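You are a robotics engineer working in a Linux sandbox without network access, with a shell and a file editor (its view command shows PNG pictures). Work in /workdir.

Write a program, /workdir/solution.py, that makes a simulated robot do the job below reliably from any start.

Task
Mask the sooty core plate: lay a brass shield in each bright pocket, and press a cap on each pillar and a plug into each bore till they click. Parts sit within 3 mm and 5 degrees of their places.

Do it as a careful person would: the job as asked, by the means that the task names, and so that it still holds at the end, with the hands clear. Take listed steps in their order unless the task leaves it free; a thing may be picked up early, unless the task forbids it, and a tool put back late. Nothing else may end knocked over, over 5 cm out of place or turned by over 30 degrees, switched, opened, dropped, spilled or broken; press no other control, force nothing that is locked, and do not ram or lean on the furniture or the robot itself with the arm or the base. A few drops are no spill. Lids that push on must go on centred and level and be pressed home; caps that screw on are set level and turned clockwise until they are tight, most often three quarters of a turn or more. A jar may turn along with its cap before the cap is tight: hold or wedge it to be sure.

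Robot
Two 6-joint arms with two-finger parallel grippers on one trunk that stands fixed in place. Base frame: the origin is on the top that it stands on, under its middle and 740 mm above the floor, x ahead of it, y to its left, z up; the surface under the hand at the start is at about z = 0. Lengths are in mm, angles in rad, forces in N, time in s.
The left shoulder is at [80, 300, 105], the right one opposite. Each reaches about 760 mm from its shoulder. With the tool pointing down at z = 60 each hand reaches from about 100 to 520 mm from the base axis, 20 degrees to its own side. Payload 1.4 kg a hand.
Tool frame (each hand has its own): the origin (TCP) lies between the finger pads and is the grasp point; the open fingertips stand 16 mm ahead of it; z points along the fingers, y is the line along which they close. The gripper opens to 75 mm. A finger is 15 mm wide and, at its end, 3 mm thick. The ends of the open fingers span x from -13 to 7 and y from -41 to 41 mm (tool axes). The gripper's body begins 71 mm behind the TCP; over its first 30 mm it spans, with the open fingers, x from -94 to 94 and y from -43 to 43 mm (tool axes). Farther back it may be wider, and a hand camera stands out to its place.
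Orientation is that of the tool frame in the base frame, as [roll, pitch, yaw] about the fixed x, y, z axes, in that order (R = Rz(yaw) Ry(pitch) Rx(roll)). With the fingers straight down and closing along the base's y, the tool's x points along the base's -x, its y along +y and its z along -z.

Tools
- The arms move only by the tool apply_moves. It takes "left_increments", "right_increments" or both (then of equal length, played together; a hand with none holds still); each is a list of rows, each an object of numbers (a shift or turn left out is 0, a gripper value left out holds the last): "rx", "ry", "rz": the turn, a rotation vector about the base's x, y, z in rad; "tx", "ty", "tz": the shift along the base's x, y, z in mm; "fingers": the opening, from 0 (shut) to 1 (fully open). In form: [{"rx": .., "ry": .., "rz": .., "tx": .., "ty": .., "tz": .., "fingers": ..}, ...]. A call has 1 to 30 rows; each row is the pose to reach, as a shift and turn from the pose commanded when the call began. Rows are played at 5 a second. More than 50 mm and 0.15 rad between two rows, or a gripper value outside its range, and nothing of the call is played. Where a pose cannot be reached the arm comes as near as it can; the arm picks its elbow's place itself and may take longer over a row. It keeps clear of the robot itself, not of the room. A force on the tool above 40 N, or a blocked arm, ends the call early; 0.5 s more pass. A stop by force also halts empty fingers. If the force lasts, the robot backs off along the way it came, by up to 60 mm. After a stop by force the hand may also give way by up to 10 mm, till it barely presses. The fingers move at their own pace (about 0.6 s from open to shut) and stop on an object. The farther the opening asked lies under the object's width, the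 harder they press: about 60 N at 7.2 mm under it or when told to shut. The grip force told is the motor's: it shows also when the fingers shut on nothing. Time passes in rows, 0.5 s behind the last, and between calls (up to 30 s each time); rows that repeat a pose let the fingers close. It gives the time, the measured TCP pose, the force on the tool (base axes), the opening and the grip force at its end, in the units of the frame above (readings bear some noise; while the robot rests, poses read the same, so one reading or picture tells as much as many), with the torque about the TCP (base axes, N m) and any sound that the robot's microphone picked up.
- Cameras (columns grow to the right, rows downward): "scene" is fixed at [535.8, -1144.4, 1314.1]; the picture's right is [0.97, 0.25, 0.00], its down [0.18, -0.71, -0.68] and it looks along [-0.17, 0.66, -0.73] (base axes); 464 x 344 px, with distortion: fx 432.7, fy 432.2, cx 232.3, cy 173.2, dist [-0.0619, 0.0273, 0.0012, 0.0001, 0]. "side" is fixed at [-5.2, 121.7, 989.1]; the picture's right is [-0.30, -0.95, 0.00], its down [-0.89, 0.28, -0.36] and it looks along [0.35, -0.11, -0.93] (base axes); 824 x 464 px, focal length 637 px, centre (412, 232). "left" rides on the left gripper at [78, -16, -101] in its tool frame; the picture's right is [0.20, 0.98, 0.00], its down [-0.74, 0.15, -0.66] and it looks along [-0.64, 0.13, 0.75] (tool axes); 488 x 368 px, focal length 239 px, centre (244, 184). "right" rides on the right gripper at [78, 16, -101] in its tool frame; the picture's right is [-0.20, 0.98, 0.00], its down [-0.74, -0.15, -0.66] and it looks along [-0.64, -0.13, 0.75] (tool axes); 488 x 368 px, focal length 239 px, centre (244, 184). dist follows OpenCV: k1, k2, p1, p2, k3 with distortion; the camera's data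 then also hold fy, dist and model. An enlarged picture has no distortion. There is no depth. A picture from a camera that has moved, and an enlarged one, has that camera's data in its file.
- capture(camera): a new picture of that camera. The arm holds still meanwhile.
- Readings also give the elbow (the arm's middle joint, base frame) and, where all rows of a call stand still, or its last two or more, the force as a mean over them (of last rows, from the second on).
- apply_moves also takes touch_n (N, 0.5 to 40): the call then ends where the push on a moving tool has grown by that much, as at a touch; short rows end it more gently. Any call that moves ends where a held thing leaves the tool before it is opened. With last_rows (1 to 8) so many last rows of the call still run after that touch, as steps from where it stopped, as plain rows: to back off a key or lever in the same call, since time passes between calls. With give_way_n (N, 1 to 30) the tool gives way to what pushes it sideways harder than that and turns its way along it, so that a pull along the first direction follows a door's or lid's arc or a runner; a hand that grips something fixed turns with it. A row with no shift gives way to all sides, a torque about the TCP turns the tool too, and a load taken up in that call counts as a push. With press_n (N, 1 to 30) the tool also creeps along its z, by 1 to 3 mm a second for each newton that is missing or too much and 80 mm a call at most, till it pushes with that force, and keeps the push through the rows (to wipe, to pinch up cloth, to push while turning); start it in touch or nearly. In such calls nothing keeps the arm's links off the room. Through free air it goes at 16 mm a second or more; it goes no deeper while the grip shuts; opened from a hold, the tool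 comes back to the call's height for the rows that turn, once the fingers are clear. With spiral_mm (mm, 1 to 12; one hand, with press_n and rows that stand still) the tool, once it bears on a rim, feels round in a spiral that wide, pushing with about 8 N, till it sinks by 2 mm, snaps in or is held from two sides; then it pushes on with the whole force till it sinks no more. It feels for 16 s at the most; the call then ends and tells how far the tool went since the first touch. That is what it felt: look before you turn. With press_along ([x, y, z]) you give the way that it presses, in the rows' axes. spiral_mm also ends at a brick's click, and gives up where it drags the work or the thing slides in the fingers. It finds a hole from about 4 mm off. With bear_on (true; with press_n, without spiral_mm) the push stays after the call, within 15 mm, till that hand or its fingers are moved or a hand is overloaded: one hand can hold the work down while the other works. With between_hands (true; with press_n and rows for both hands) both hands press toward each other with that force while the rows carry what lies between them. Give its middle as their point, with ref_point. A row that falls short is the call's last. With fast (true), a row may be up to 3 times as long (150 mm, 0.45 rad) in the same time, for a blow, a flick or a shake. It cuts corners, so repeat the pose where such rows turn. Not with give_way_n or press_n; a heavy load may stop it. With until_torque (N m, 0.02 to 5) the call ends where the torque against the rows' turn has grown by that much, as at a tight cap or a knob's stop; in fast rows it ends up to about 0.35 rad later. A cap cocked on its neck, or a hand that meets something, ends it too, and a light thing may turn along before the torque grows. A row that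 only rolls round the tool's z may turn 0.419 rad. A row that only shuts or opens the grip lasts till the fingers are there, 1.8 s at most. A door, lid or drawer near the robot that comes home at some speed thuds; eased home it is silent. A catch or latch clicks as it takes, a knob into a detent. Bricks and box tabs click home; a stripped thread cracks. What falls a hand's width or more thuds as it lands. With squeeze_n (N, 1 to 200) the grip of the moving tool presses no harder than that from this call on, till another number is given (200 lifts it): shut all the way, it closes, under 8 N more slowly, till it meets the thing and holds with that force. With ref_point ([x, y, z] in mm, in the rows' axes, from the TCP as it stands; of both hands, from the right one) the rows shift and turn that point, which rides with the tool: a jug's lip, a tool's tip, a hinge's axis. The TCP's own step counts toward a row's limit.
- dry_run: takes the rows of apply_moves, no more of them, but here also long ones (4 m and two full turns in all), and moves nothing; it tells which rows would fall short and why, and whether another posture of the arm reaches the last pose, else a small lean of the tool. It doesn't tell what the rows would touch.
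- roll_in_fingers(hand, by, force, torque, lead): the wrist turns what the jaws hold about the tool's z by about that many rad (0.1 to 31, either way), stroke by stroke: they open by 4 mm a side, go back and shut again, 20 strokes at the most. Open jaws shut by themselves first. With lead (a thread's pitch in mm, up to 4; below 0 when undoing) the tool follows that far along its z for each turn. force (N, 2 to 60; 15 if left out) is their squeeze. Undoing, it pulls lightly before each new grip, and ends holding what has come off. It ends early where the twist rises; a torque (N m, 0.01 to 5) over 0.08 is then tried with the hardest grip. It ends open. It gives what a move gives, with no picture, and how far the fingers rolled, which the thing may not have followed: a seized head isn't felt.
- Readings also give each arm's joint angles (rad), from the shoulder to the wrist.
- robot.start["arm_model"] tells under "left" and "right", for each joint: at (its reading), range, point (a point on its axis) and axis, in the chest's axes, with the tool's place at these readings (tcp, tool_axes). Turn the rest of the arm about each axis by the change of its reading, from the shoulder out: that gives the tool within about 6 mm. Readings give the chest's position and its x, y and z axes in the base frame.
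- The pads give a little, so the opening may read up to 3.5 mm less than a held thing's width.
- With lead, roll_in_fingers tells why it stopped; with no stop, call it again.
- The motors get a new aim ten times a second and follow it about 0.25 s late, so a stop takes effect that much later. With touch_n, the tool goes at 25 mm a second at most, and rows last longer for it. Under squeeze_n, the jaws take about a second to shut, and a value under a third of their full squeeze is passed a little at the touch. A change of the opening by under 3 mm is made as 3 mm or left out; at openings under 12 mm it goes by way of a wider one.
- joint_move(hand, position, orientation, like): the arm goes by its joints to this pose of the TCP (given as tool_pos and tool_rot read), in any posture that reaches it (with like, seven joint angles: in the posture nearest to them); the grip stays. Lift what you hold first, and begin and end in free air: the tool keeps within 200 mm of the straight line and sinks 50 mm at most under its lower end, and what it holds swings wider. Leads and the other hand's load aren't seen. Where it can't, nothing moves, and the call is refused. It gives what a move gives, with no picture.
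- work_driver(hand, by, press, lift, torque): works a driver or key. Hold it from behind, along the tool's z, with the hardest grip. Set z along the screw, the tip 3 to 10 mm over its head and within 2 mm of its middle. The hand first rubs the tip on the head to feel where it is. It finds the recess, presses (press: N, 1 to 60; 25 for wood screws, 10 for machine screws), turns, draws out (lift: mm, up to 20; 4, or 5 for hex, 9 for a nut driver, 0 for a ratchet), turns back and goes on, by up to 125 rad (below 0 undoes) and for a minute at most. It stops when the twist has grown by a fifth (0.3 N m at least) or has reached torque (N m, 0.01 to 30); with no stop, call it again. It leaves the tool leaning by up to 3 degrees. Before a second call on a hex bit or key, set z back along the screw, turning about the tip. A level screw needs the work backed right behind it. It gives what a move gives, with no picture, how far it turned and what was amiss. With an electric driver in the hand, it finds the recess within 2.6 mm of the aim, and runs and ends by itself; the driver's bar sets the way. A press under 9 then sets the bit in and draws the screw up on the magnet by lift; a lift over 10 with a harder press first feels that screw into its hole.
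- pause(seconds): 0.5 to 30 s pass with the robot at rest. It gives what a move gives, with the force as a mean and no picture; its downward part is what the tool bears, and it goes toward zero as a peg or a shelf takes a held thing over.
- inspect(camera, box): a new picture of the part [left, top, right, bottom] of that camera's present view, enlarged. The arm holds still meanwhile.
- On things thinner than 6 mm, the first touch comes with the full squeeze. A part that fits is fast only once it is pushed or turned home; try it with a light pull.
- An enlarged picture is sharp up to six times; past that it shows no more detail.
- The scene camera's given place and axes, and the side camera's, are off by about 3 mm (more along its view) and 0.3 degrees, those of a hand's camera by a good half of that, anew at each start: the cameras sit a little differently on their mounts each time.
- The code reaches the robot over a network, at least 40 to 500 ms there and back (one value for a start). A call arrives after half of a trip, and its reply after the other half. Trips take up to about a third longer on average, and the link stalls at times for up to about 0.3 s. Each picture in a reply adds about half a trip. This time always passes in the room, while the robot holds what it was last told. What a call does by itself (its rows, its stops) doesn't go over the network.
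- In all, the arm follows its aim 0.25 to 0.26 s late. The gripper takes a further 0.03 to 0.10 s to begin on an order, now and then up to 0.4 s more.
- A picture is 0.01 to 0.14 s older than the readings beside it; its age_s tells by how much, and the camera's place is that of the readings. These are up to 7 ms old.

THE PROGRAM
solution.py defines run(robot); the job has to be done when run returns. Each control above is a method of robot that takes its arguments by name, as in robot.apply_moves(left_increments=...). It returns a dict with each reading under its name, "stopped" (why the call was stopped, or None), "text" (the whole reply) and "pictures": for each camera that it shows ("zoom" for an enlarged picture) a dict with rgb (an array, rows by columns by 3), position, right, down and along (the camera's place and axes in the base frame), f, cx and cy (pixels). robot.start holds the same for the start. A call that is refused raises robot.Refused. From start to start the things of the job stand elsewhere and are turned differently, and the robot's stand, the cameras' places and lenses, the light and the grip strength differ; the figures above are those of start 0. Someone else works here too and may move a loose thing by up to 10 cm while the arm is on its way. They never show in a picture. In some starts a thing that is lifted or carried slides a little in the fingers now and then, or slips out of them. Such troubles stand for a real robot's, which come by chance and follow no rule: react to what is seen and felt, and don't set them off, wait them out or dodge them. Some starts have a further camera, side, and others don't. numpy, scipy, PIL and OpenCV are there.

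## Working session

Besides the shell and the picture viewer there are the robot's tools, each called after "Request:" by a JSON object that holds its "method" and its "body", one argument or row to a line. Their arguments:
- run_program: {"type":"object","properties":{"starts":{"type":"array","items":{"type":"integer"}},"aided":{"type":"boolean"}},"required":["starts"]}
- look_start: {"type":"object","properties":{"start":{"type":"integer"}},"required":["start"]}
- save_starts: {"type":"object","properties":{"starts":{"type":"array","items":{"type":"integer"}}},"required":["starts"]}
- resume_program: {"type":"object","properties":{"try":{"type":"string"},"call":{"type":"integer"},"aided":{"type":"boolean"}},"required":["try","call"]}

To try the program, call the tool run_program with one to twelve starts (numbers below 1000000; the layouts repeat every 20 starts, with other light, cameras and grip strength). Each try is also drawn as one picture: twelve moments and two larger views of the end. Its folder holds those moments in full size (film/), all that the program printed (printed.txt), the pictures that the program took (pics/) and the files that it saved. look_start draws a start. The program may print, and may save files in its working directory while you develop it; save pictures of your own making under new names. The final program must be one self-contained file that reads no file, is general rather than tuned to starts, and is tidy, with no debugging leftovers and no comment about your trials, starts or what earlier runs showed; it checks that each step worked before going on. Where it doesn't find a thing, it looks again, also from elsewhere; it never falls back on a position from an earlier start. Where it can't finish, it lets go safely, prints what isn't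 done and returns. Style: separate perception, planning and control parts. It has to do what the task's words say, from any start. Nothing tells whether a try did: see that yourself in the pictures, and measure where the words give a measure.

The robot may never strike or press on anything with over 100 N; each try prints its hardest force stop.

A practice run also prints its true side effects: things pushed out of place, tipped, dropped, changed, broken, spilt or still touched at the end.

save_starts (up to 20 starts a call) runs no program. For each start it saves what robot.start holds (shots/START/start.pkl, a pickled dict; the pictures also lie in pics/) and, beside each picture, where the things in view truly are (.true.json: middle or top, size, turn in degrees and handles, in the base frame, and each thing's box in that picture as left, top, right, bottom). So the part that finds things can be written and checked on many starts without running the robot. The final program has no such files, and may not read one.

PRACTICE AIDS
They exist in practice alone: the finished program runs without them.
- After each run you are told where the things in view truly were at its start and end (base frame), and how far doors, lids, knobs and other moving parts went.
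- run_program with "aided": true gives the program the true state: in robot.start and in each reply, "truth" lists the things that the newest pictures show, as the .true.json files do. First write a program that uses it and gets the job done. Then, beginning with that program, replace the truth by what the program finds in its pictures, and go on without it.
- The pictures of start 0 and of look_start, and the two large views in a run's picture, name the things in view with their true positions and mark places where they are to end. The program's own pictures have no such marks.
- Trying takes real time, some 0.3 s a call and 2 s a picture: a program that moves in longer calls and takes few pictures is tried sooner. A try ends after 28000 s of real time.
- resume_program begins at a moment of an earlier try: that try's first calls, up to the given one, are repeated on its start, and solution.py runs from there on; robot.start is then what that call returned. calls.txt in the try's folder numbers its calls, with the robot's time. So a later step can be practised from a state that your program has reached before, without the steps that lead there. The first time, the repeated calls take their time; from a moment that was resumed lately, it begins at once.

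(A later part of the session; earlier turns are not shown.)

```bash
cd /workdir && ls && wc -l src/* && cat src/00_head.py src/10_geometry.py src/20_shapes.py src/25_kinds.py
```

```text
__pycache__
ba.py
build.sh
cal_test.py
colstat.py
dev.py
devtail.py
dims.py
err.py
err2.py
explore_head.py
head.py
kin0.py
kin1.py
layouts.txt
loc0.py
loc1.pkl
loc1.py
loc_test.py
loc_test2.py
mont.py
ortho.py
part_test.py
pics
rect.py
runs
shots
solution.py
src
start0
v
x
   10 src/00_head.py
  143 src/10_geometry.py
   77 src/20_shapes.py
   84 src/25_kinds.py
  138 src/30_edges.py
  108 src/40_fixture.py
  230 src/45_parts.py
  155 src/47_scene.py
  118 src/50_calibration.py
  114 src/60_space.py
   65 src/62_grasps.py
  158 src/70_arm.py
  136 src/80_work.py
 1536 total
"""Mask the sooty core plate: shields into the pockets, plugs into the bores, caps onto the pillars."""

from dataclasses import dataclass, replace
from itertools import permutations

import cv2
import numpy as np
from scipy.optimize import minimize
from scipy.spatial import ConvexHull
from scipy.spatial.transform import Rotation
# ----------------------------------------------------------------------------
# Geometry helpers and the arm's kinematics (mm, rad; poses are 4 x 4 matrices)
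# ----------------------------------------------------------------------------

UP = np.array([0.0, 0.0, 1.0])
SIDE = {"left": 1.0, "right": -1.0}
JOINT_LOW = np.array([-2.583, -1.536, 0.035, -1.536, 0.035, -2.059])
JOINT_HIGH = np.array([3.019, 2.059, 3.054, 1.536, 3.107, 2.059])
UPPER_ARM, FOREARM, WRIST = 264.0, np.array([245.0, 0.0, 60.0]), 74.0
FLANGE_TO_TCP = np.array([166.3, 0.0, -44.0])
FLANGE_AXES = np.array([[0.0, 0.0, 1.0], [0.0, 1.0, 0.0], [-1.0, 0.0, 0.0]])
TOOL_DOWN = np.diag([-1.0, 1.0, -1.0])


def unit(v):
    return v / np.maximum(np.linalg.norm(v, axis=-1, keepdims=True), 1e-9)


def rot(axis, angle):
    """Rotations about coordinate axis 0, 1 or 2 by any array of angles."""
    angle = np.asarray(angle, float)
    i, j = (axis + 1) % 3, (axis + 2) % 3
    matrix = np.zeros(angle.shape + (3, 3))
    matrix[..., axis, axis] = 1.0
    matrix[..., i, i] = matrix[..., j, j] = np.cos(angle)
    matrix[..., j, i] = np.sin(angle)
    matrix[..., i, j] = -np.sin(angle)
    return matrix


def turn(vector):
    return cv2.Rodrigues(np.asarray(vector, float))[0]


def turn_vector(matrix):
    return Rotation.from_matrix(matrix).as_rotvec()


def pose(axes, origin):
    axes, origin = np.asarray(axes, float), np.asarray(origin, float)
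    matrix = np.zeros(np.broadcast_shapes(axes.shape[:-2], origin.shape[:-1]) + (4, 4))
    matrix[..., :3, :3], matrix[..., :3, 3], matrix[..., 3, 3] = axes, origin, 1.0
    return matrix


def inverse(matrix):
    axes = np.swapaxes(matrix[..., :3, :3], -1, -2)
    return pose(axes, -apply_axes(axes, matrix[..., :3, 3]))


def apply_axes(axes, vector):
    return (axes @ np.asarray(vector, float)[..., None])[..., 0]


def carry(matrix, points):
    """Points (n x 3) moved by one pose or by a stack of poses."""
    return points @ np.swapaxes(matrix[..., :3, :3], -1, -2) + matrix[..., None, :3, 3]


def shifted(matrix, shift):
    return pose(matrix[..., :3, :3], matrix[..., :3, 3] + shift)


def nudged(matrix, step):
    """The pose shifted by step[:3] and turned about its origin by step[3:]."""
    return pose(turn(step[3:]) @ matrix[:3, :3], matrix[:3, 3] + step[:3])


def difference(goal, start):
    """The step for which nudged(start, step) is the goal."""
    return np.concatenate([goal[:3, 3] - start[:3, 3], turn_vector(goal[:3, :3] @ start[:3, :3].T)])


def angle_between(a, b):
    return np.arccos(np.clip(np.sum(unit(a) * unit(b), -1), -1.0, 1.0))


def wrapped(angle, period=2 * np.pi):
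    return (angle + period / 2) % period - period / 2


def tool_axes(heading, lean):
    """Fingers down, camera behind; a positive lean points them toward the heading."""
    return rot(2, heading) @ rot(1, -np.asarray(lean, float)) @ TOOL_DOWN


def shoulder(hand):
    return np.array([60.0, 300.0 * SIDE[hand], 105.0])


def chain(hand, q):
    """Tool pose, points on the joint axes and these axes, for joint angles (... x 6)."""
    side, q = SIDE[hand], np.asarray(q, float)
    steps = (
        (2, -side, 0.0, (20.0, 0.0, 0.0)),
        (1, 1.0, 0.0, (0.0, 0.0, UPPER_ARM)),
        (1, 1.0, np.pi / 2, FOREARM),
        (1, 1.0, 0.0, (WRIST, 0.0, 0.0)),
        (2, side, np.pi / 2, (0.0, 0.0, 0.0)),
        (0, -side, 0.0, FLANGE_TO_TCP),
    )
    axes, point = np.eye(3), shoulder(hand) + np.zeros(q.shape[:-1] + (3,))
    points, directions = [], []
    for i, (axis, sense, zero, link) in enumerate(steps):
        axes = axes @ rot(axis, sense * (q[..., i] - zero))
        points.append(point)
        directions.append(sense * axes[..., axis])
        point = point + apply_axes(axes, link)
    return pose(axes @ FLANGE_AXES, point), np.stack(points, -2), np.stack(directions, -2)


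def forward(hand, q):
    return chain(hand, q)[0]


def jacobian(hand, q):
    tool, points, axes = chain(hand, q)
    return np.concatenate([np.cross(axes, tool[:3, 3] - points), axes], 1).T


def joints_for(hand, tool):
    """Joint angles (elbow up) for tool poses; not a number where the arm is too short."""
    side, axes = SIDE[hand], tool[..., :3, :3]
    wrist = tool[..., :3, 3] - apply_axes(axes @ FLANGE_AXES.T, FLANGE_TO_TCP) - shoulder(hand)
    bearing = np.arctan2(wrist[..., 1], wrist[..., 0])
    local = rot(2, -bearing) @ axes @ FLANGE_AXES.T
    swing = np.arcsin(np.clip(local[..., 1, 0], -1.0, 1.0))
    pitch = np.arctan2(-local[..., 2, 0], local[..., 0, 0])
    rest = rot(2, -swing) @ rot(1, -pitch) @ local
    roll = np.arctan2(rest[..., 2, 1], rest[..., 1, 1])
    out = np.hypot(wrist[..., 0], wrist[..., 1]) - 20.0 - WRIST * np.cos(pitch)
    high = wrist[..., 2] + WRIST * np.sin(pitch)
    span = np.hypot(out, high)
    cosine = (span**2 + UPPER_ARM**2 - FOREARM @ FOREARM) / (2 * span * UPPER_ARM)
    upper = np.arctan2(out, high) - np.arccos(np.where(abs(cosine) < 0.995, cosine, np.nan))
    fore = np.arctan2(UPPER_ARM * np.cos(upper) - high, out - UPPER_ARM * np.sin(upper))
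    fore = fore + np.arctan2(FOREARM[2], FOREARM[0])
    return np.stack([-side * bearing, upper, fore - upper + np.pi / 2, pitch - fore,
                     side * swing + np.pi / 2, -side * roll], -1)


def joint_margin(q):
    return np.nan_to_num(np.minimum(q - JOINT_LOW, JOINT_HIGH - q).min(-1), nan=-1.0)
# ----------------------------------------------------------------------------
# Shapes of the hand, the fixture and the parts.  The work frame lies on the
# table under the plate's middle, x across the plate, y along it, z up.
# ----------------------------------------------------------------------------


class Convex:
    """A convex solid, kept as its corners and its face planes."""

    def __init__(self, corners, planes=None):
        self.corners = np.asarray(corners, float)
        if planes is None:
            planes = np.unique(ConvexHull(self.corners).equations.round(5), axis=0)
        self.planes = planes

    def moved(self, matrix):
        normals = self.planes[:, :3] @ matrix[:3, :3].T
        planes = np.column_stack([normals, self.planes[:, 3] - normals @ matrix[:3, 3]])
        return Convex(carry(matrix, self.corners), planes)

    def hides(self, eye, points, margin=0.0):
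        """Which points the solid, grown by the margin, hides from the eye."""
        start = self.planes[:, :3] @ eye + self.planes[:, 3] - margin
        rate = (points - eye) @ self.planes[:, :3].T
        share = -start / np.where(abs(rate) < 1e-9, 1e-9, rate)
        enter = np.where(rate <= -1e-9, share, 0.0).max(1)
        leave = np.where(rate > -1e-9, share, 1.0).min(1)
        return np.maximum(enter, 0.0) < np.minimum(leave, 1.0)


def circle(radius, height, centre=(0.0, 0.0), count=36):
    angles = np.arange(count) * 2 * np.pi / count
    return np.column_stack([centre[0] + radius * np.cos(angles), centre[1] + radius * np.sin(angles),
                            np.full(count, float(height))])


def rectangle(half, height, centre=(0.0, 0.0)):
    signs = np.array([[1, 1], [-1, 1], [-1, -1], [1, -1]], float)
    return np.column_stack([signs * half + centre, np.full(4, float(height))])


def turned(profile, centre=(0.0, 0.0), count=36):
    return Convex(np.vstack([circle(r, z, centre, count) for r, z in profile]))


def block(half, low, high, centre=(0.0, 0.0)):
    return Convex(np.vstack([rectangle(half, low, centre), rectangle(half, high, centre)]))


BOARD_HALF, BOARD_TOP = np.array([130.0, 330.0]), 12.0
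PLATE_HALF, PLATE_TOP = np.array([70.0, 105.0]), 36.0
PILLAR_TOP, PILLAR_CHAMFER = 66.3, 1.9
POCKET_FLOOR = 30.0
RING_TOP = 22.0
RINGS = ((-60.0, 270.0, 10.4, 14.4), (80.0, -275.0, 10.4, 14.4),
         (5.0, -190.0, 6.9, 10.9), (-70.0, -275.0, 6.9, 10.9))
PILLARS = ((48.0, 80.0, 8.0), (-48.0, 80.0, 8.0), (-48.0, -80.0, 8.0), (48.0, -80.0, 11.0))
BORES = ((50.0, 0.0, 6.0), (-50.0, 0.0, 6.0), (0.0, 80.0, 9.5), (0.0, -80.0, 9.5))
ROUND_POCKET = (0.0, -28.0, 20.5)
OBLONG_POCKET = (0.0, 28.0, np.array([25.5, 16.5]))

BOARD = Convex(np.vstack([rectangle(BOARD_HALF - inset, z) for inset, z in
                          ((2.5, 1.0), (0.7, 1.8), (0, 3.5), (0, 10.0), (0.7, 11.7), (2.5, 12.5))]))
PLATE = block(PLATE_HALF, BOARD_TOP + 0.9, PLATE_TOP)
PILLAR_SOLIDS = [turned([(r, PLATE_TOP), (r, PILLAR_TOP)], (x, y), 12) for x, y, r in PILLARS]

# Cuts through one finger: z, least x, greatest x and thickness, in the tool frame.
FINGER_CUTS = ((16, -4, 6, 3), (0, -19, 7, 6), (-20, -38, 8, 11), (-35, -55, 9, 17),
               (-50, -93, 9, 25), (-66, -94, 9, 27))
FINGERS = [Convex([(x, sense * y, z) for z, back, front, thick in FINGER_CUTS
                   for x in (back, front) for y in (0, thick)]) for sense in (1, -1)]
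PALM = block((52.0, 45.0), -86.0, -64.0, (-43.0, 0.0))


def hand_solids(tool, gap):
    slides = [tool @ pose(np.eye(3), (0.0, sense * gap / 2, 0.0)) for sense in (1, -1)]
    return [finger.moved(slide) for finger, slide in zip(FINGERS, slides)] + [PALM.moved(tool)]


@dataclass(eq=False)
class Kind:
    """One sort of part.  Its frame has the origin in the middle of its foot and z toward its top."""

    name: str
    colour: str
    solids: list
    grip_height: float
    grip_radius: float
    seats: list
    entry: float
    mouth: float = 0.0
    oblong: bool = False

    def __post_init__(self):
        self.corners = np.vstack([solid.corners for solid in self.solids])
        self.height = self.corners[:, 2].max()
        self.middle, self.grip = UP * self.height / 2, UP * self.grip_height
        self.radius = np.linalg.norm(self.corners - self.middle, axis=1).max()
        self.clicks = self.colour != "brass"


def shield(name, leaf, pocket):
    knob = turned([(6.0, 6.0), (6.0, 24.1), (5.1, 25.0)])
    return Kind(name, "brass", [leaf, knob], 18.0, 6.0, [np.array([*pocket[:2], POCKET_FLOOR])],
                PLATE_TOP - POCKET_FLOOR, oblong=np.ndim(pocket[2]) > 0)


def cap(name, colour, radius, pillars):
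    body = turned([(radius, 0.0), (radius, 32.0), (radius - 1.25, 33.25)])
    return Kind(name, colour, [body], 23.0, radius, [np.array([x, y, PLATE_TOP]) for x, y, _ in pillars],
                PILLAR_TOP - PLATE_TOP, mouth=pillars[0][2] + 0.5)


def plug(name, colour, stem, head, bores):
    solids = [turned([(stem - 1.5, 0.0), (stem, 1.5), (stem, 14.0)]),
              turned([(head, 14.0), (head + 0.5, 15.8), (head + 0.5, 26.5), (head, 28.0), (head - 1.0, 29.0)])]
    return Kind(name, colour, solids, 23.0, head, [np.array([x, y, PLATE_TOP - 14.0]) for x, y, _ in bores], 14.0)


KINDS = (
    shield("round shield", turned([(19.8, 0.0), (20.1, 0.3), (20.1, 5.7), (19.8, 6.0)]), ROUND_POCKET),
    shield("oblong shield", block((25.05, 16.05), 0.0, 5.9), OBLONG_POCKET),
    cap("wide cap", "orange", 15.0, PILLARS[3:]),
    cap("cap", "red", 12.0, PILLARS[:3]),
    plug("large plug", "blue", 9.0, 13.5, BORES[2:]),
    plug("small plug", "green", 5.45, 10.0, BORES[:2]),
)


@dataclass(eq=False)
class Part:
    kind: Kind
    place: np.ndarray
    share: float = 0.0
    end_known: bool = True

    @property
    def middle(self):
        return carry(self.place, self.kind.middle[None])[0]

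    @property
    def tilt(self):
        return angle_between(self.place[:3, 2], UP)

    @property
    def solids(self):
        return [solid.moved(self.place) for solid in self.kind.solids]


def ground_height(point):
    """The height of the table, board or plate under a point."""
    for half, top in ((PLATE_HALF, PLATE_TOP), (BOARD_HALF, BOARD_TOP)):
        if np.all(abs(point[:2]) < half):
            return top
    return 0.0


def resting(kind, axes, spot):
    """The place of a part with these axes whose middle is over the spot and which touches the ground."""
    origin = np.append(spot[:2] - (axes @ kind.middle)[:2], ground_height(spot) - (kind.corners @ axes[2]).min())
    return pose(axes, origin)
```

```bash
cd /workdir && cat src/30_edges.py src/40_fixture.py src/45_parts.py
```

```text
# ----------------------------------------------------------------------------
# Perception: fitting the edges of a known shape to pictures
# ----------------------------------------------------------------------------


class Picture:
    """One picture with its lens; the camera's pose is kept apart, as it has to be found."""

    def __init__(self, data, cast=(0.0, 0.0)):
        self.cast = cast
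        self.rgb = np.ascontiguousarray(data["rgb"][..., :3], np.float32)
        self.f = float(data["f"])
        self.centre = np.array([data["cx"], data["cy"]], float) - 0.5
        self.size = np.array(self.rgb.shape[1::-1], float)
        left, _, right = np.linalg.svd(np.stack([data["right"], data["down"], data["along"]], 1))
        self.told_pose = pose(left @ right, data["position"])

    def project(self, camera, points):
        local = (points - camera[:3, 3]) @ camera[:3, :3]
        return self.f * local[..., :2] / np.maximum(local[..., 2:], 1e-3) + self.centre

    def rays(self, camera, pixels):
        flat = (np.asarray(pixels, float) - self.centre) / self.f
        return np.concatenate([flat, np.ones(flat.shape[:-1] + (1,))], -1) @ camera[:3, :3].T

    def contains(self, pixels, border=0.0):
        return np.all((pixels >= border) & (pixels <= self.size - 1 - border), -1)

    def colours_at(self, pixels):
        pixels = np.clip(pixels, -9.0, 9999.0).astype(np.float32)
        return cv2.remap(self.rgb, pixels[..., 0], pixels[..., 1], cv2.INTER_LINEAR,
                         borderMode=cv2.BORDER_REPLICATE)


@dataclass
class Edges:
    """Points on edges.  The colour mix `rise` grows from an edge's left to its right side."""

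    points: np.ndarray
    tangents: np.ndarray
    rise: np.ndarray
    group: np.ndarray

    def __getitem__(self, keep):
        return Edges(self.points[keep], self.tangents[keep], self.rise[keep], self.group[keep])

    def __len__(self):
        return len(self.points)

    @staticmethod
    def joined(pieces):
        names = ("points", "tangents", "rise", "group")
        return Edges(*(np.concatenate([getattr(piece, name) for piece in pieces]) for name in names))

    def unhidden(self, eye, solids, margin):
        keep = np.ones(len(self), bool)
        for solid in solids:
            keep &= ~solid.hides(eye, self.points, margin)
        return self[keep]


def loop_edges(corners, spacing, rise, group=0):
    """Points along a closed line that runs counter-clockwise as the camera sees it."""
    sides = np.roll(corners, -1, 0) - corners
    ends = np.cumsum(np.linalg.norm(sides, axis=1))
    count = max(int(ends[-1] / spacing), 8)
    way = (np.arange(count) + 0.5) * ends[-1] / count
    index = np.searchsorted(ends, way)
    tangents = unit(sides)[index]
    points = corners[index] + sides[index] - tangents * (ends[index] - way)[:, None]
    return Edges(points, tangents, np.tile(np.asarray(rise, float), (count, 1)), np.full(count, group))


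def outline_edges(solid, eye, spacing, rise, group=0):
    """The outline of a convex solid as seen from the eye."""
    towards = solid.corners - eye
    ahead = unit(unit(towards).mean(0))
    if (towards @ ahead).min() < 1.0:
        ahead = -UP
    across = unit(np.cross(ahead, (0.37, 0.61, 0.23)))
    flat = towards @ np.column_stack([across, np.cross(across, ahead)]) / (towards @ ahead)[:, None]
    order = cv2.convexHull((1000 * flat).astype(np.float32), returnPoints=False)[:, 0]
    return loop_edges(solid.corners[order], spacing, rise, group)


def edge_normals(picture, camera, edges):
    pixels = picture.project(camera, edges.points)
    along = unit(picture.project(camera, edges.points + 0.1 * edges.tangents) - pixels)
    return pixels, np.column_stack([-along[:, 1], along[:, 0]])


def edge_strengths(picture, pixels, normals, rise, reach):
    """The signed contrast across each edge, for every shift from -reach to reach pixels."""
    offsets = np.arange(-reach - 1, reach + 2)
    line = pixels[:, None] + offsets[None, :, None] * normals[:, None]
    aside = np.column_stack([normals[:, 1], -normals[:, 0]])[:, None]
    colours = sum(picture.colours_at(line + k * aside) for k in (-1, 0, 1)) / 3
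    value = np.einsum("nkc,nc->nk", colours, rise)
    slope = (value[:, 2:] - value[:, :-2]) * picture.contains(line[:, 1:-1], 1.0)
    light = colours.mean(2)
    return slope, slope / ((light[:, 2:] + light[:, :-2]) / 2 + 25.0)


def match_edges(picture, camera, edges, reach):
    """For each edge point in view: how far off its edge lies (pixels) and how clear it is."""
    pixels, normals = edge_normals(picture, camera, edges)
    seen = picture.contains(pixels, 3.0)
    edges, pixels, normals = edges[seen], pixels[seen], normals[seen]
    if not len(edges):
        return edges, normals, np.zeros(0), np.zeros(0)
    slope, contrast = edge_strengths(picture, pixels, normals, edges.rise, reach + 1)
    before, middle, after = slope[:, :-2], slope[:, 1:-1], slope[:, 2:]
    clear = np.where((middle >= before) & (middle > after), np.clip(contrast[:, 1:-1], 0, 0.6), 0.0)
    offsets = np.arange(-reach, reach + 1)
    best = np.argmax(np.sqrt(clear) * np.exp(-0.5 * (offsets / reach) ** 2), 1)
    rows = np.arange(len(best))
    bend = np.minimum(before + after - 2 * middle, -1e-6)[rows, best]
    fine = np.clip(0.5 * (before - after)[rows, best] / bend, -0.5, 0.5)
    return edges, normals, offsets[best] + fine, np.clip((clear[rows, best] - 0.04) / 0.12, 0.0, 1.0)


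def point_rates(picture, camera, points, normals):
    """How far (pixels) an edge moves along its normal for each mm that its point moves."""
    local = (points - camera[:3, 3]) @ camera[:3, :3]
    inward = -np.sum(normals * local[:, :2], 1) / local[:, 2]
    return np.column_stack([normals, inward]) @ camera[:3, :3].T * (picture.f / local[:, 2:])


def robust_step(rates, misses, clear, groups, tolerance, prior, pull):
    """A least-squares step that ignores stray edges; one group counts as a few points at most."""
    weights, step = clear, np.zeros(rates.shape[1])
    crowd = 1.0 + np.bincount(groups, clear)[groups] / 12.0
    for _ in range(4):
        weights = clear / (1.0 + ((misses - rates @ step) / tolerance) ** 2) ** 2
        weighted = rates.T * (weights / crowd / tolerance**2)
        information = weighted @ rates
        step = np.linalg.solve(information + prior, weighted @ misses + prior @ pull)
    return step, information, weights
# ----------------------------------------------------------------------------
# Perception: where a hand's camera is, from the board and the plate
# ----------------------------------------------------------------------------

BRIGHTER = np.full(3, 1 / 3)
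WARMER = np.array([0.7, 0.0, -0.7])


def rim_edges(corners, eye, spacing, group, depth, focal):
    """The rim of a hollow, with the width (pixels) of the wall seen under each point."""
    edges = loop_edges(corners, spacing, BRIGHTER, group)
    sight = edges.points - eye
    outward = np.cross(edges.tangents, UP)
    return edges, focal * depth * np.sum(outward * sight, 1) / np.sum(sight**2, 1)


def fixture_edges(eye, focal, filled, with_board=True):
    """The edges of the plate (and board) that show from the eye; filled places are left out."""
    pieces = [outline_edges(PLATE, eye, 4.0, BRIGHTER, 0)]
    top, wall = rim_edges(rectangle(PLATE_HALF, PLATE_TOP), eye, 4.0, 4, PLATE_TOP - BOARD_TOP, focal)
    top.rise[:] = -0.6 * BRIGHTER - WARMER
    pieces.append(top[wall < -4.0])
    for edges in pieces:
        edges.group += np.round(np.arctan2(edges.tangents[:, 1], edges.tangents[:, 0]) * 2 / np.pi).astype(int) % 4
    for i, (x, y, radius) in enumerate(BORES):
        if (x, y) not in filled:
            pieces.append(loop_edges(circle(radius, PLATE_TOP, (x, y)), 2.0, BRIGHTER, 8 + i))
    for i, (x, y, size) in enumerate((ROUND_POCKET, OBLONG_POCKET)):
        if (x, y) not in filled:
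            corners = (rectangle if i else circle)(size, PLATE_TOP, (x, y))
            rim, wall = rim_edges(corners, eye, 3.0, 12 + i, PLATE_TOP - POCKET_FLOOR, focal)
            sunk = (PLATE_TOP - POCKET_FLOOR) * UP + 0.55 * np.cross(rim.tangents, UP)
            floor = Edges(rim.points - (wall > 0)[:, None] * sunk, rim.tangents, -rim.rise, rim.group)
            pieces += [rim[wall > 4.0], floor[(wall < 0.0) | (wall > 3.0)]]
    edges = Edges.joined(pieces)
    if with_board:
        pieces = [outline_edges(BOARD, eye, 7.0, WARMER, 14)]
        heading = np.arctan2(pieces[0].tangents[:, 1], pieces[0].tangents[:, 0])
        pieces[0].group += np.round(heading * 2 / np.pi).astype(int) % 4
        for i, (x, y, inner, outer) in enumerate(RINGS):
            rim, wall = rim_edges(circle(inner, RING_TOP, (x, y)), eye, 2.5, 18 + i, 10.0, focal)
            brim, side = rim_edges(circle(outer, RING_TOP, (x, y)), eye, 2.5, 18 + i, 10.0, focal)
            brim.rise *= -1
            pieces += [rim[wall > 2.0], brim[side < -2.0]]
        edges = Edges.joined([edges, Edges.joined(pieces).unhidden(eye, [PLATE], 3.0)])
    tops = [loop_edges(circle(r - PILLAR_CHAMFER, PILLAR_TOP, (x, y)), 2.0, -BRIGHTER, 22 + i)
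            for i, (x, y, r) in enumerate(PILLARS) if (x, y) not in filled]
    edges = Edges.joined([edges.unhidden(eye, PILLAR_SOLIDS, 2.0)] + tops)
    return edges[abs(edges.tangents[:, 2]) < 0.5]


def best_camera_turn(picture, camera, edges, reach):
    """The small turn of the camera under which the most edges fall on edges of the picture."""
    pixels, normals = edge_normals(picture, camera, edges)
    seen = picture.contains(pixels, 3.0)
    if seen.sum() < 15:
        return camera
    edges, pixels, normals = edges[seen], pixels[seen], normals[seen]
    span = 2 * reach + 4
    contrast = edge_strengths(picture, pixels, normals, edges.rise, span)[1]
    contrast = cv2.dilate(np.clip(contrast, 0.0, 0.3).astype(np.float32), np.ones((1, 3)))
    contrast = cv2.blur(contrast, (3, 1)) / np.sqrt(1.0 + np.bincount(edges.group)[edges.group] / 12.0)[:, None]
    rates = np.cross(point_rates(picture, camera, edges.points, normals), edges.points - camera[:3, 3])
    grid = np.arange(-reach, reach + 1, 2.0 + reach // 20) / picture.f
    turns = np.stack(np.meshgrid(grid, grid, grid[len(grid) // 2 % 2::2]), -1).reshape(-1, 3) @ camera[:3, :3].T
    index = np.clip(np.rint(turns @ rates.T).astype(np.int32) + span, 0, 2 * span)
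    scores = contrast[np.arange(len(edges)), index].sum(1)
    scores *= 1.0 - 0.05 * np.sum(turns**2, 1) * (picture.f / reach) ** 2
    return nudged(camera, np.concatenate([np.zeros(3), turns[np.argmax(scores)]]))


@dataclass
class CameraFit:
    camera: np.ndarray
    information: np.ndarray
    matched: float
    share: float


def fit_camera(pictures, guess, doubt, solids, filled=(), with_board=True, reach=12):
    """Refine the camera's pose; `doubt` is the covariance of the guess, `solids` hide edges."""
    prior = np.linalg.inv(doubt)

    def visible(camera, picture, margin):
        edges = fixture_edges(camera[:3, 3], picture.f, filled, with_board)
        ahead = (edges.points - camera[:3, 3]) @ camera[:3, 2] > 30.0
        edges = edges[ahead & picture.contains(picture.project(camera, edges.points), -margin)]
        return edges.unhidden(camera[:3, 3], solids(camera), 2.5)

    camera = best_camera_turn(pictures[0], guess, visible(guess, pictures[0], 0), reach)
    information, weights, views = np.zeros((6, 6)), np.zeros(1), []
    for stage, (span, tolerance) in enumerate(((8, 3.0), (6, 2.0), (4, 1.2), (3, 0.8), (3, 0.6), (3, 0.6))):
        if stage % 2 == 0:
            views = [(picture, visible(camera, picture, 8)) for picture in pictures[:1 if stage < 2 else None]]
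        rows = []
        for picture, edges in views:
            scale = np.sqrt(picture.f / pictures[0].f)
            edges, normals, misses, clear = match_edges(picture, camera, edges, int(span * scale))
            rates = point_rates(picture, camera, edges.points, normals)
            rates = np.column_stack([-rates, np.cross(rates, edges.points - camera[:3, 3])])
            rows.append((rates / scale, misses / scale, clear, edges.group))
        rates, misses, clear, groups = (np.concatenate(column) for column in zip(*rows))
        if len(misses) < 10:
            return CameraFit(guess, np.zeros((6, 6)), 0.0, 0.0)
        step, information, weights = robust_step(rates, misses, clear, groups, tolerance, prior,
                                                 difference(guess, camera))
        camera = nudged(camera, step)
    return CameraFit(camera, information, weights.sum(), weights.mean())
# ----------------------------------------------------------------------------
# Perception: finding the parts by colour and fitting their shapes
# ----------------------------------------------------------------------------

# Hues are the logarithms of red and blue over green, counted from the board's hue.
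TABLE_HUE = np.array([0.31, -0.46])
# Mixes of red, green and blue that are higher on a part than on anything around it.
TINTS = {"red": (1.0, -1.5, 0.0), "orange": (0.9, -0.7, -1.0), "brass": (-0.25, 1.1, -1.5),
         "blue": (-0.4, -0.9, 0.9), "green": (-0.9, 1.0, -0.6)}


def hues(picture):
    rgb = cv2.GaussianBlur(picture.rgb, (0, 0), 0.7) + 4.0
    return np.log(rgb[..., ::2] / rgb[..., 1:2]), rgb


def board_hue(picture):
    """The board's hue under this camera's colour cast: the bluest common hue that has the table's beside it."""
    hue, rgb = hues(picture)
    hue = hue[(rgb[..., 1] > 70.0) & (rgb.max(2) < 252.0)]

    def support(centre, width):
        return np.exp(-0.5 * np.sum((hue[::7] - centre) ** 2, 1) / width**2).sum()

    choices = [np.array([red, blue]) for red in np.arange(-0.32, 0.1, 0.02) for blue in np.arange(-0.1, 0.3, 0.02)]
    best = max(choices, key=lambda choice: support(choice, 0.02) * (support(choice + TABLE_HUE, 0.05) + 20.0))
    near = hue[np.linalg.norm(hue - best, axis=1) < 0.06]
    return np.median(near, 0) if len(near) else best


def colour_masks(picture):
    """Where each colour of interest shows."""
    hue, rgb = hues(picture)
    hue = hue - picture.cast
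    red, blue = hue[..., 0], hue[..., 1]
    rules = {"red": (red > 0.5) & (blue > -0.62 * red),
             "orange": (red > np.maximum(0.47, 0.32 - 0.23 * blue)) & (blue < -0.62 * red),
             "brass": (red > -0.05) & (red < 0.32 - 0.23 * blue) & (blue < -0.42 - 0.9 * np.minimum(red, 0.4)),
             "board": (np.hypot(red, blue) < 0.1) & (rgb[..., 1] > 45.0),
             "glare": rgb[..., :2].min(2) > 240.0,
             "blue": (blue > 0.22) & (red < 0.15),
             "green": (red < -0.15) & (blue < -0.1) & (red + blue < -0.45)}
    return {colour: rule & (rgb.max(2) > 20.0) for colour, rule in rules.items()}


class View:
    """A picture whose camera has been placed, with the solids that may hide parts from it."""

    def __init__(self, picture, camera, screens):
        self.picture, self.camera, self.screens = picture, camera, screens
        self.eye = camera[:3, 3]
        self.masks = colour_masks(picture)
        self.covered = self.shadow(screens, 0.01 * picture.f)

    def project(self, points):
        return self.picture.project(self.camera, points)

    def scale_at(self, point):
        """Pixels to the millimetre."""
        return self.picture.f / max((point - self.eye) @ self.camera[:3, 2], 1.0)

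    def point_at(self, pixel, height):
        ray = self.picture.rays(self.camera, pixel)
        return self.eye + ray * (height - self.eye[2]) / min(ray[2], -1e-3)

    def in_the_open(self, pixel):
        """Whether a part at this pixel would show nearly whole."""
        size = int(15.0 * self.scale_at(self.point_at(pixel, BOARD_TOP + 13.0)))
        column, row = np.rint(pixel).astype(int)
        return (self.picture.contains(pixel, size)
                and self.covered[row - size:row + size + 1, column - size:column + size + 1].mean() < 0.15)

    def shadow(self, solids, margin=0.0):
        """The pixels that these solids take up."""
        image = np.zeros(self.picture.rgb.shape[:2], np.uint8)
        for solid in solids:
            ahead = (solid.corners - self.eye) @ self.camera[:3, 2] > 5.0
            if ahead.sum() > 2:
                outline = cv2.convexHull(np.clip(self.project(solid.corners[ahead]) * 8, -4e4, 4e4).astype(np.int32))
                cv2.fillConvexPoly(image, outline, 1, shift=3)
                if margin >= 0.5:
                    cv2.polylines(image, [outline], True, 1, int(2 * margin), shift=3)
        return image > 0


def part_edges(part, view):
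    """The outline of a part, less what is hidden."""
    solids, tint = part.solids, TINTS[part.kind.colour]
    pieces = []
    for solid in solids:
        edges = outline_edges(solid, view.eye, 1.0, -np.array(tint))
        beyond = view.eye + 2.0 * (edges.points - view.eye)
        for other in solids:
            if other is not solid:
                keep = ~other.hides(view.eye, beyond, 0.4)
                edges, beyond = edges[keep], beyond[keep]
        pieces.append(edges)
    edges = Edges.joined(pieces).unhidden(view.eye, view.screens, 1.0)
    across = edges.tangents @ view.camera[:3, :2]
    edges.group = np.round(np.arctan2(across[:, 1], across[:, 0]) * 4 / np.pi).astype(int) % 8
    return edges


def with_local_contrast(edges, view, width):
    """The edges, each looking for the change of colour that is seen across it."""
    pixels, normals = edge_normals(view.picture, view.camera, edges)
    sides = pixels[:, None] + normals[:, None] * (width * np.array([[-1.0], [-1.5], [1.0], [1.5]]))
    colours = view.picture.colours_at(sides)
    change = colours[:, 2:].sum(1) - colours[:, :2].sum(1)
    fitting = np.sum(change * edges.rise, 1, keepdims=True) > 0
    rise = np.where(fitting, 0.6 * unit(change) + 0.3 * edges.rise, edges.rise)
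    return Edges(edges.points, edges.tangents, rise, edges.group)


def fit_part(guess, views, doubt, reach=3.0):
    """Refine a part's place.  `doubt` is the covariance of its middle and axes; `reach` is in mm."""
    kind, prior = guess.kind, np.linalg.inv(doubt)
    to_foot = pose(np.eye(3), -kind.middle)
    start = centred = guess.place @ inverse(to_foot)
    weights = np.zeros(1)
    for span, tolerance in ((reach, reach / 2), (reach, reach / 3), (0.6 * reach, reach / 5),
                            (1.2, 0.35), (0.8, 0.2), (0.6, 0.15), (0.6, 0.15)):
        rows = []
        for view in views:
            scale = view.scale_at(centred[:3, 3])
            edges = part_edges(Part(kind, centred @ to_foot), view)
            if span < 1.0 and len(edges):
                edges = with_local_contrast(edges, view, 1.0 + 0.4 * scale)
            edges, normals, misses, clear = match_edges(view.picture, view.camera, edges, int(span * scale) + 2)
            rates = point_rates(view.picture, view.camera, edges.points, normals)
            rates = np.column_stack([rates, np.cross(edges.points - centred[:3, 3], rates)])
            spread = np.hypot(tolerance * scale, 0.5)
            rows.append((rates / spread, misses / spread, clear, edges.group))
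        rates, misses, clear, groups = (np.concatenate(column) for column in zip(*rows))
        if len(misses) < 12:
            return Part(kind, guess.place, 0.0, guess.end_known)
        step, _, weights = robust_step(rates, misses, clear, groups, 1.0, prior, difference(start, centred))
        centred = nudged(centred, step)
    return Part(kind, centred @ to_foot, weights.mean(), guess.end_known)


def doubt_of(shift, swing, axes=np.eye(3)):
    """A covariance from the spreads along and about these axes."""
    frame = np.kron(np.eye(2), axes)
    return frame * np.concatenate([np.broadcast_to(shift, 3), np.broadcast_to(swing, 3)]) ** 2 @ frame.T


def likely_axes(kind):
    """Ways in which a part may have come to rest."""
    headings = np.arange(16) * np.pi / 8
    spins = (0.0, np.pi / 2) if kind.oblong else (0.0,)
    level = [rot(2, heading) @ rot(1, tilt) for tilt in (0.0, np.pi)
             for heading in (np.arange(12) * np.pi / 12 if kind.oblong else (0.0,))]
    tilts = (1.05, np.pi / 2, 2.1) if kind.clicks else (0.4, np.pi / 2, 2.2)
    return level + [rot(2, heading) @ rot(1, tilt) @ rot(2, spin)
                    for tilt in tilts for heading in headings for spin in spins]


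def rough_places(kind, view, mask, pixel, count):
    """The places near a pixel at which the part's shadow fits the mask best."""
    spot = view.point_at(pixel, BOARD_TOP + 13.0)
    spot = view.point_at(pixel, ground_height(spot) + 13.0)
    shrink = 20.0 / (kind.radius * view.scale_at(spot))
    warp = np.column_stack([shrink * np.eye(2), 56.0 - shrink * np.asarray(pixel)])
    evidence = np.where(mask, 1.0, np.where(view.covered, 0.0, -1.0)).astype(np.float32)
    evidence = cv2.warpAffine(cv2.GaussianBlur(evidence, (0, 0), 0.4 / shrink), warp, (112, 112))
    ranked = []
    for axes in likely_axes(kind):
        part = Part(kind, resting(kind, axes, spot))
        centre = view.project(part.middle)
        stencil = np.zeros((65, 65), np.uint8)
        for solid in kind.solids:
            corners = (view.project(carry(part.place, solid.corners)) - centre) * shrink + 32.0
            cv2.fillConvexPoly(stencil, cv2.convexHull((corners * 8).astype(np.int32)), 1, shift=3)
        fringe = cv2.dilate(stencil, np.ones((7, 7))) - stencil
        scores = cv2.matchTemplate(evidence, (stencil - 0.6 * fringe).astype(np.float32), cv2.TM_CCORR)
        _, score, _, corner = cv2.minMaxLoc(scores)
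        middle = view.point_at(pixel + (np.array(corner) - 24.0) / shrink, part.middle[2])
        ranked.append((score, Part(kind, shifted(part.place, middle - part.middle))))
    return [part for _, part in sorted(ranked, key=lambda entry: -entry[0])[:count]]


def flipped(part):
    return Part(part.kind, part.place @ pose(rot(0, np.pi), 2 * part.kind.middle), part.share, part.end_known)


def with_mouth_checked(part, view):
    """A cap turned end for end if the end that faces the camera says so: its mouth is dark."""
    kind = part.kind
    facing = unit(view.eye - part.middle) @ part.place[:3, 2]
    end = kind.height * (facing > 0)
    squareness = abs(unit(view.eye - carry(part.place, UP[None] * end)[0]) @ part.place[:3, 2])
    if abs(facing) < 0.3 or squareness < 0.2:
        return part

    def brightness(radius):
        points = carry(part.place, circle(radius, end))
        seen = view.picture.contains(view.project(points))
        for screen in view.screens:
            seen &= ~screen.hides(view.eye, points, 1.0)
        return np.median(view.picture.colours_at(view.project(points[seen])[None])[..., 0]) if seen.sum() > 12 else np.nan

    ratio = brightness(0.65 * kind.mouth) / brightness(0.6 * kind.mouth + 0.4 * kind.grip_radius)
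    if not (ratio < 0.75 or ratio > 0.85):
        return part
    part = flipped(part) if (ratio < 0.75) == (facing > 0) else part
    return Part(kind, part.place, part.share, True)


def overlap(part, view, mask):
    """How well the part's shadow and the patch of colour under it agree, from 0 to 1."""
    shadow = view.shadow(part.solids)
    around = view.shadow(part.solids, 4.0 * view.scale_at(part.middle))
    return (mask & shadow).sum() / max(((mask & around) | (shadow & ~view.covered)).sum(), 1)


def recognise(kinds, view, mask, pixel):
    """The part that best explains the patch of colour round a pixel."""
    fits = []
    for kind in kinds:
        for guess in rough_places(kind, view, mask, pixel, 8):
            part = fit_part(guess, [view], doubt_of(12.0, 0.35))
            sunk = abs(carry(part.place, kind.corners)[:, 2].min() - ground_height(part.middle))
            fits.append((part.share + 2.0 * overlap(part, view, mask) - 0.02 * max(sunk - 14.0, 0.0)
                         + 0.1 * (part.tilt < 0.2), part))
    part = max(fits, key=lambda entry: entry[0])[1]
    if part.kind.mouth:
        part = with_mouth_checked(replace(part, end_known=False), view)
        part = fit_part(part, [view], doubt_of(12.0, 0.35), 1.2)
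    return part
```

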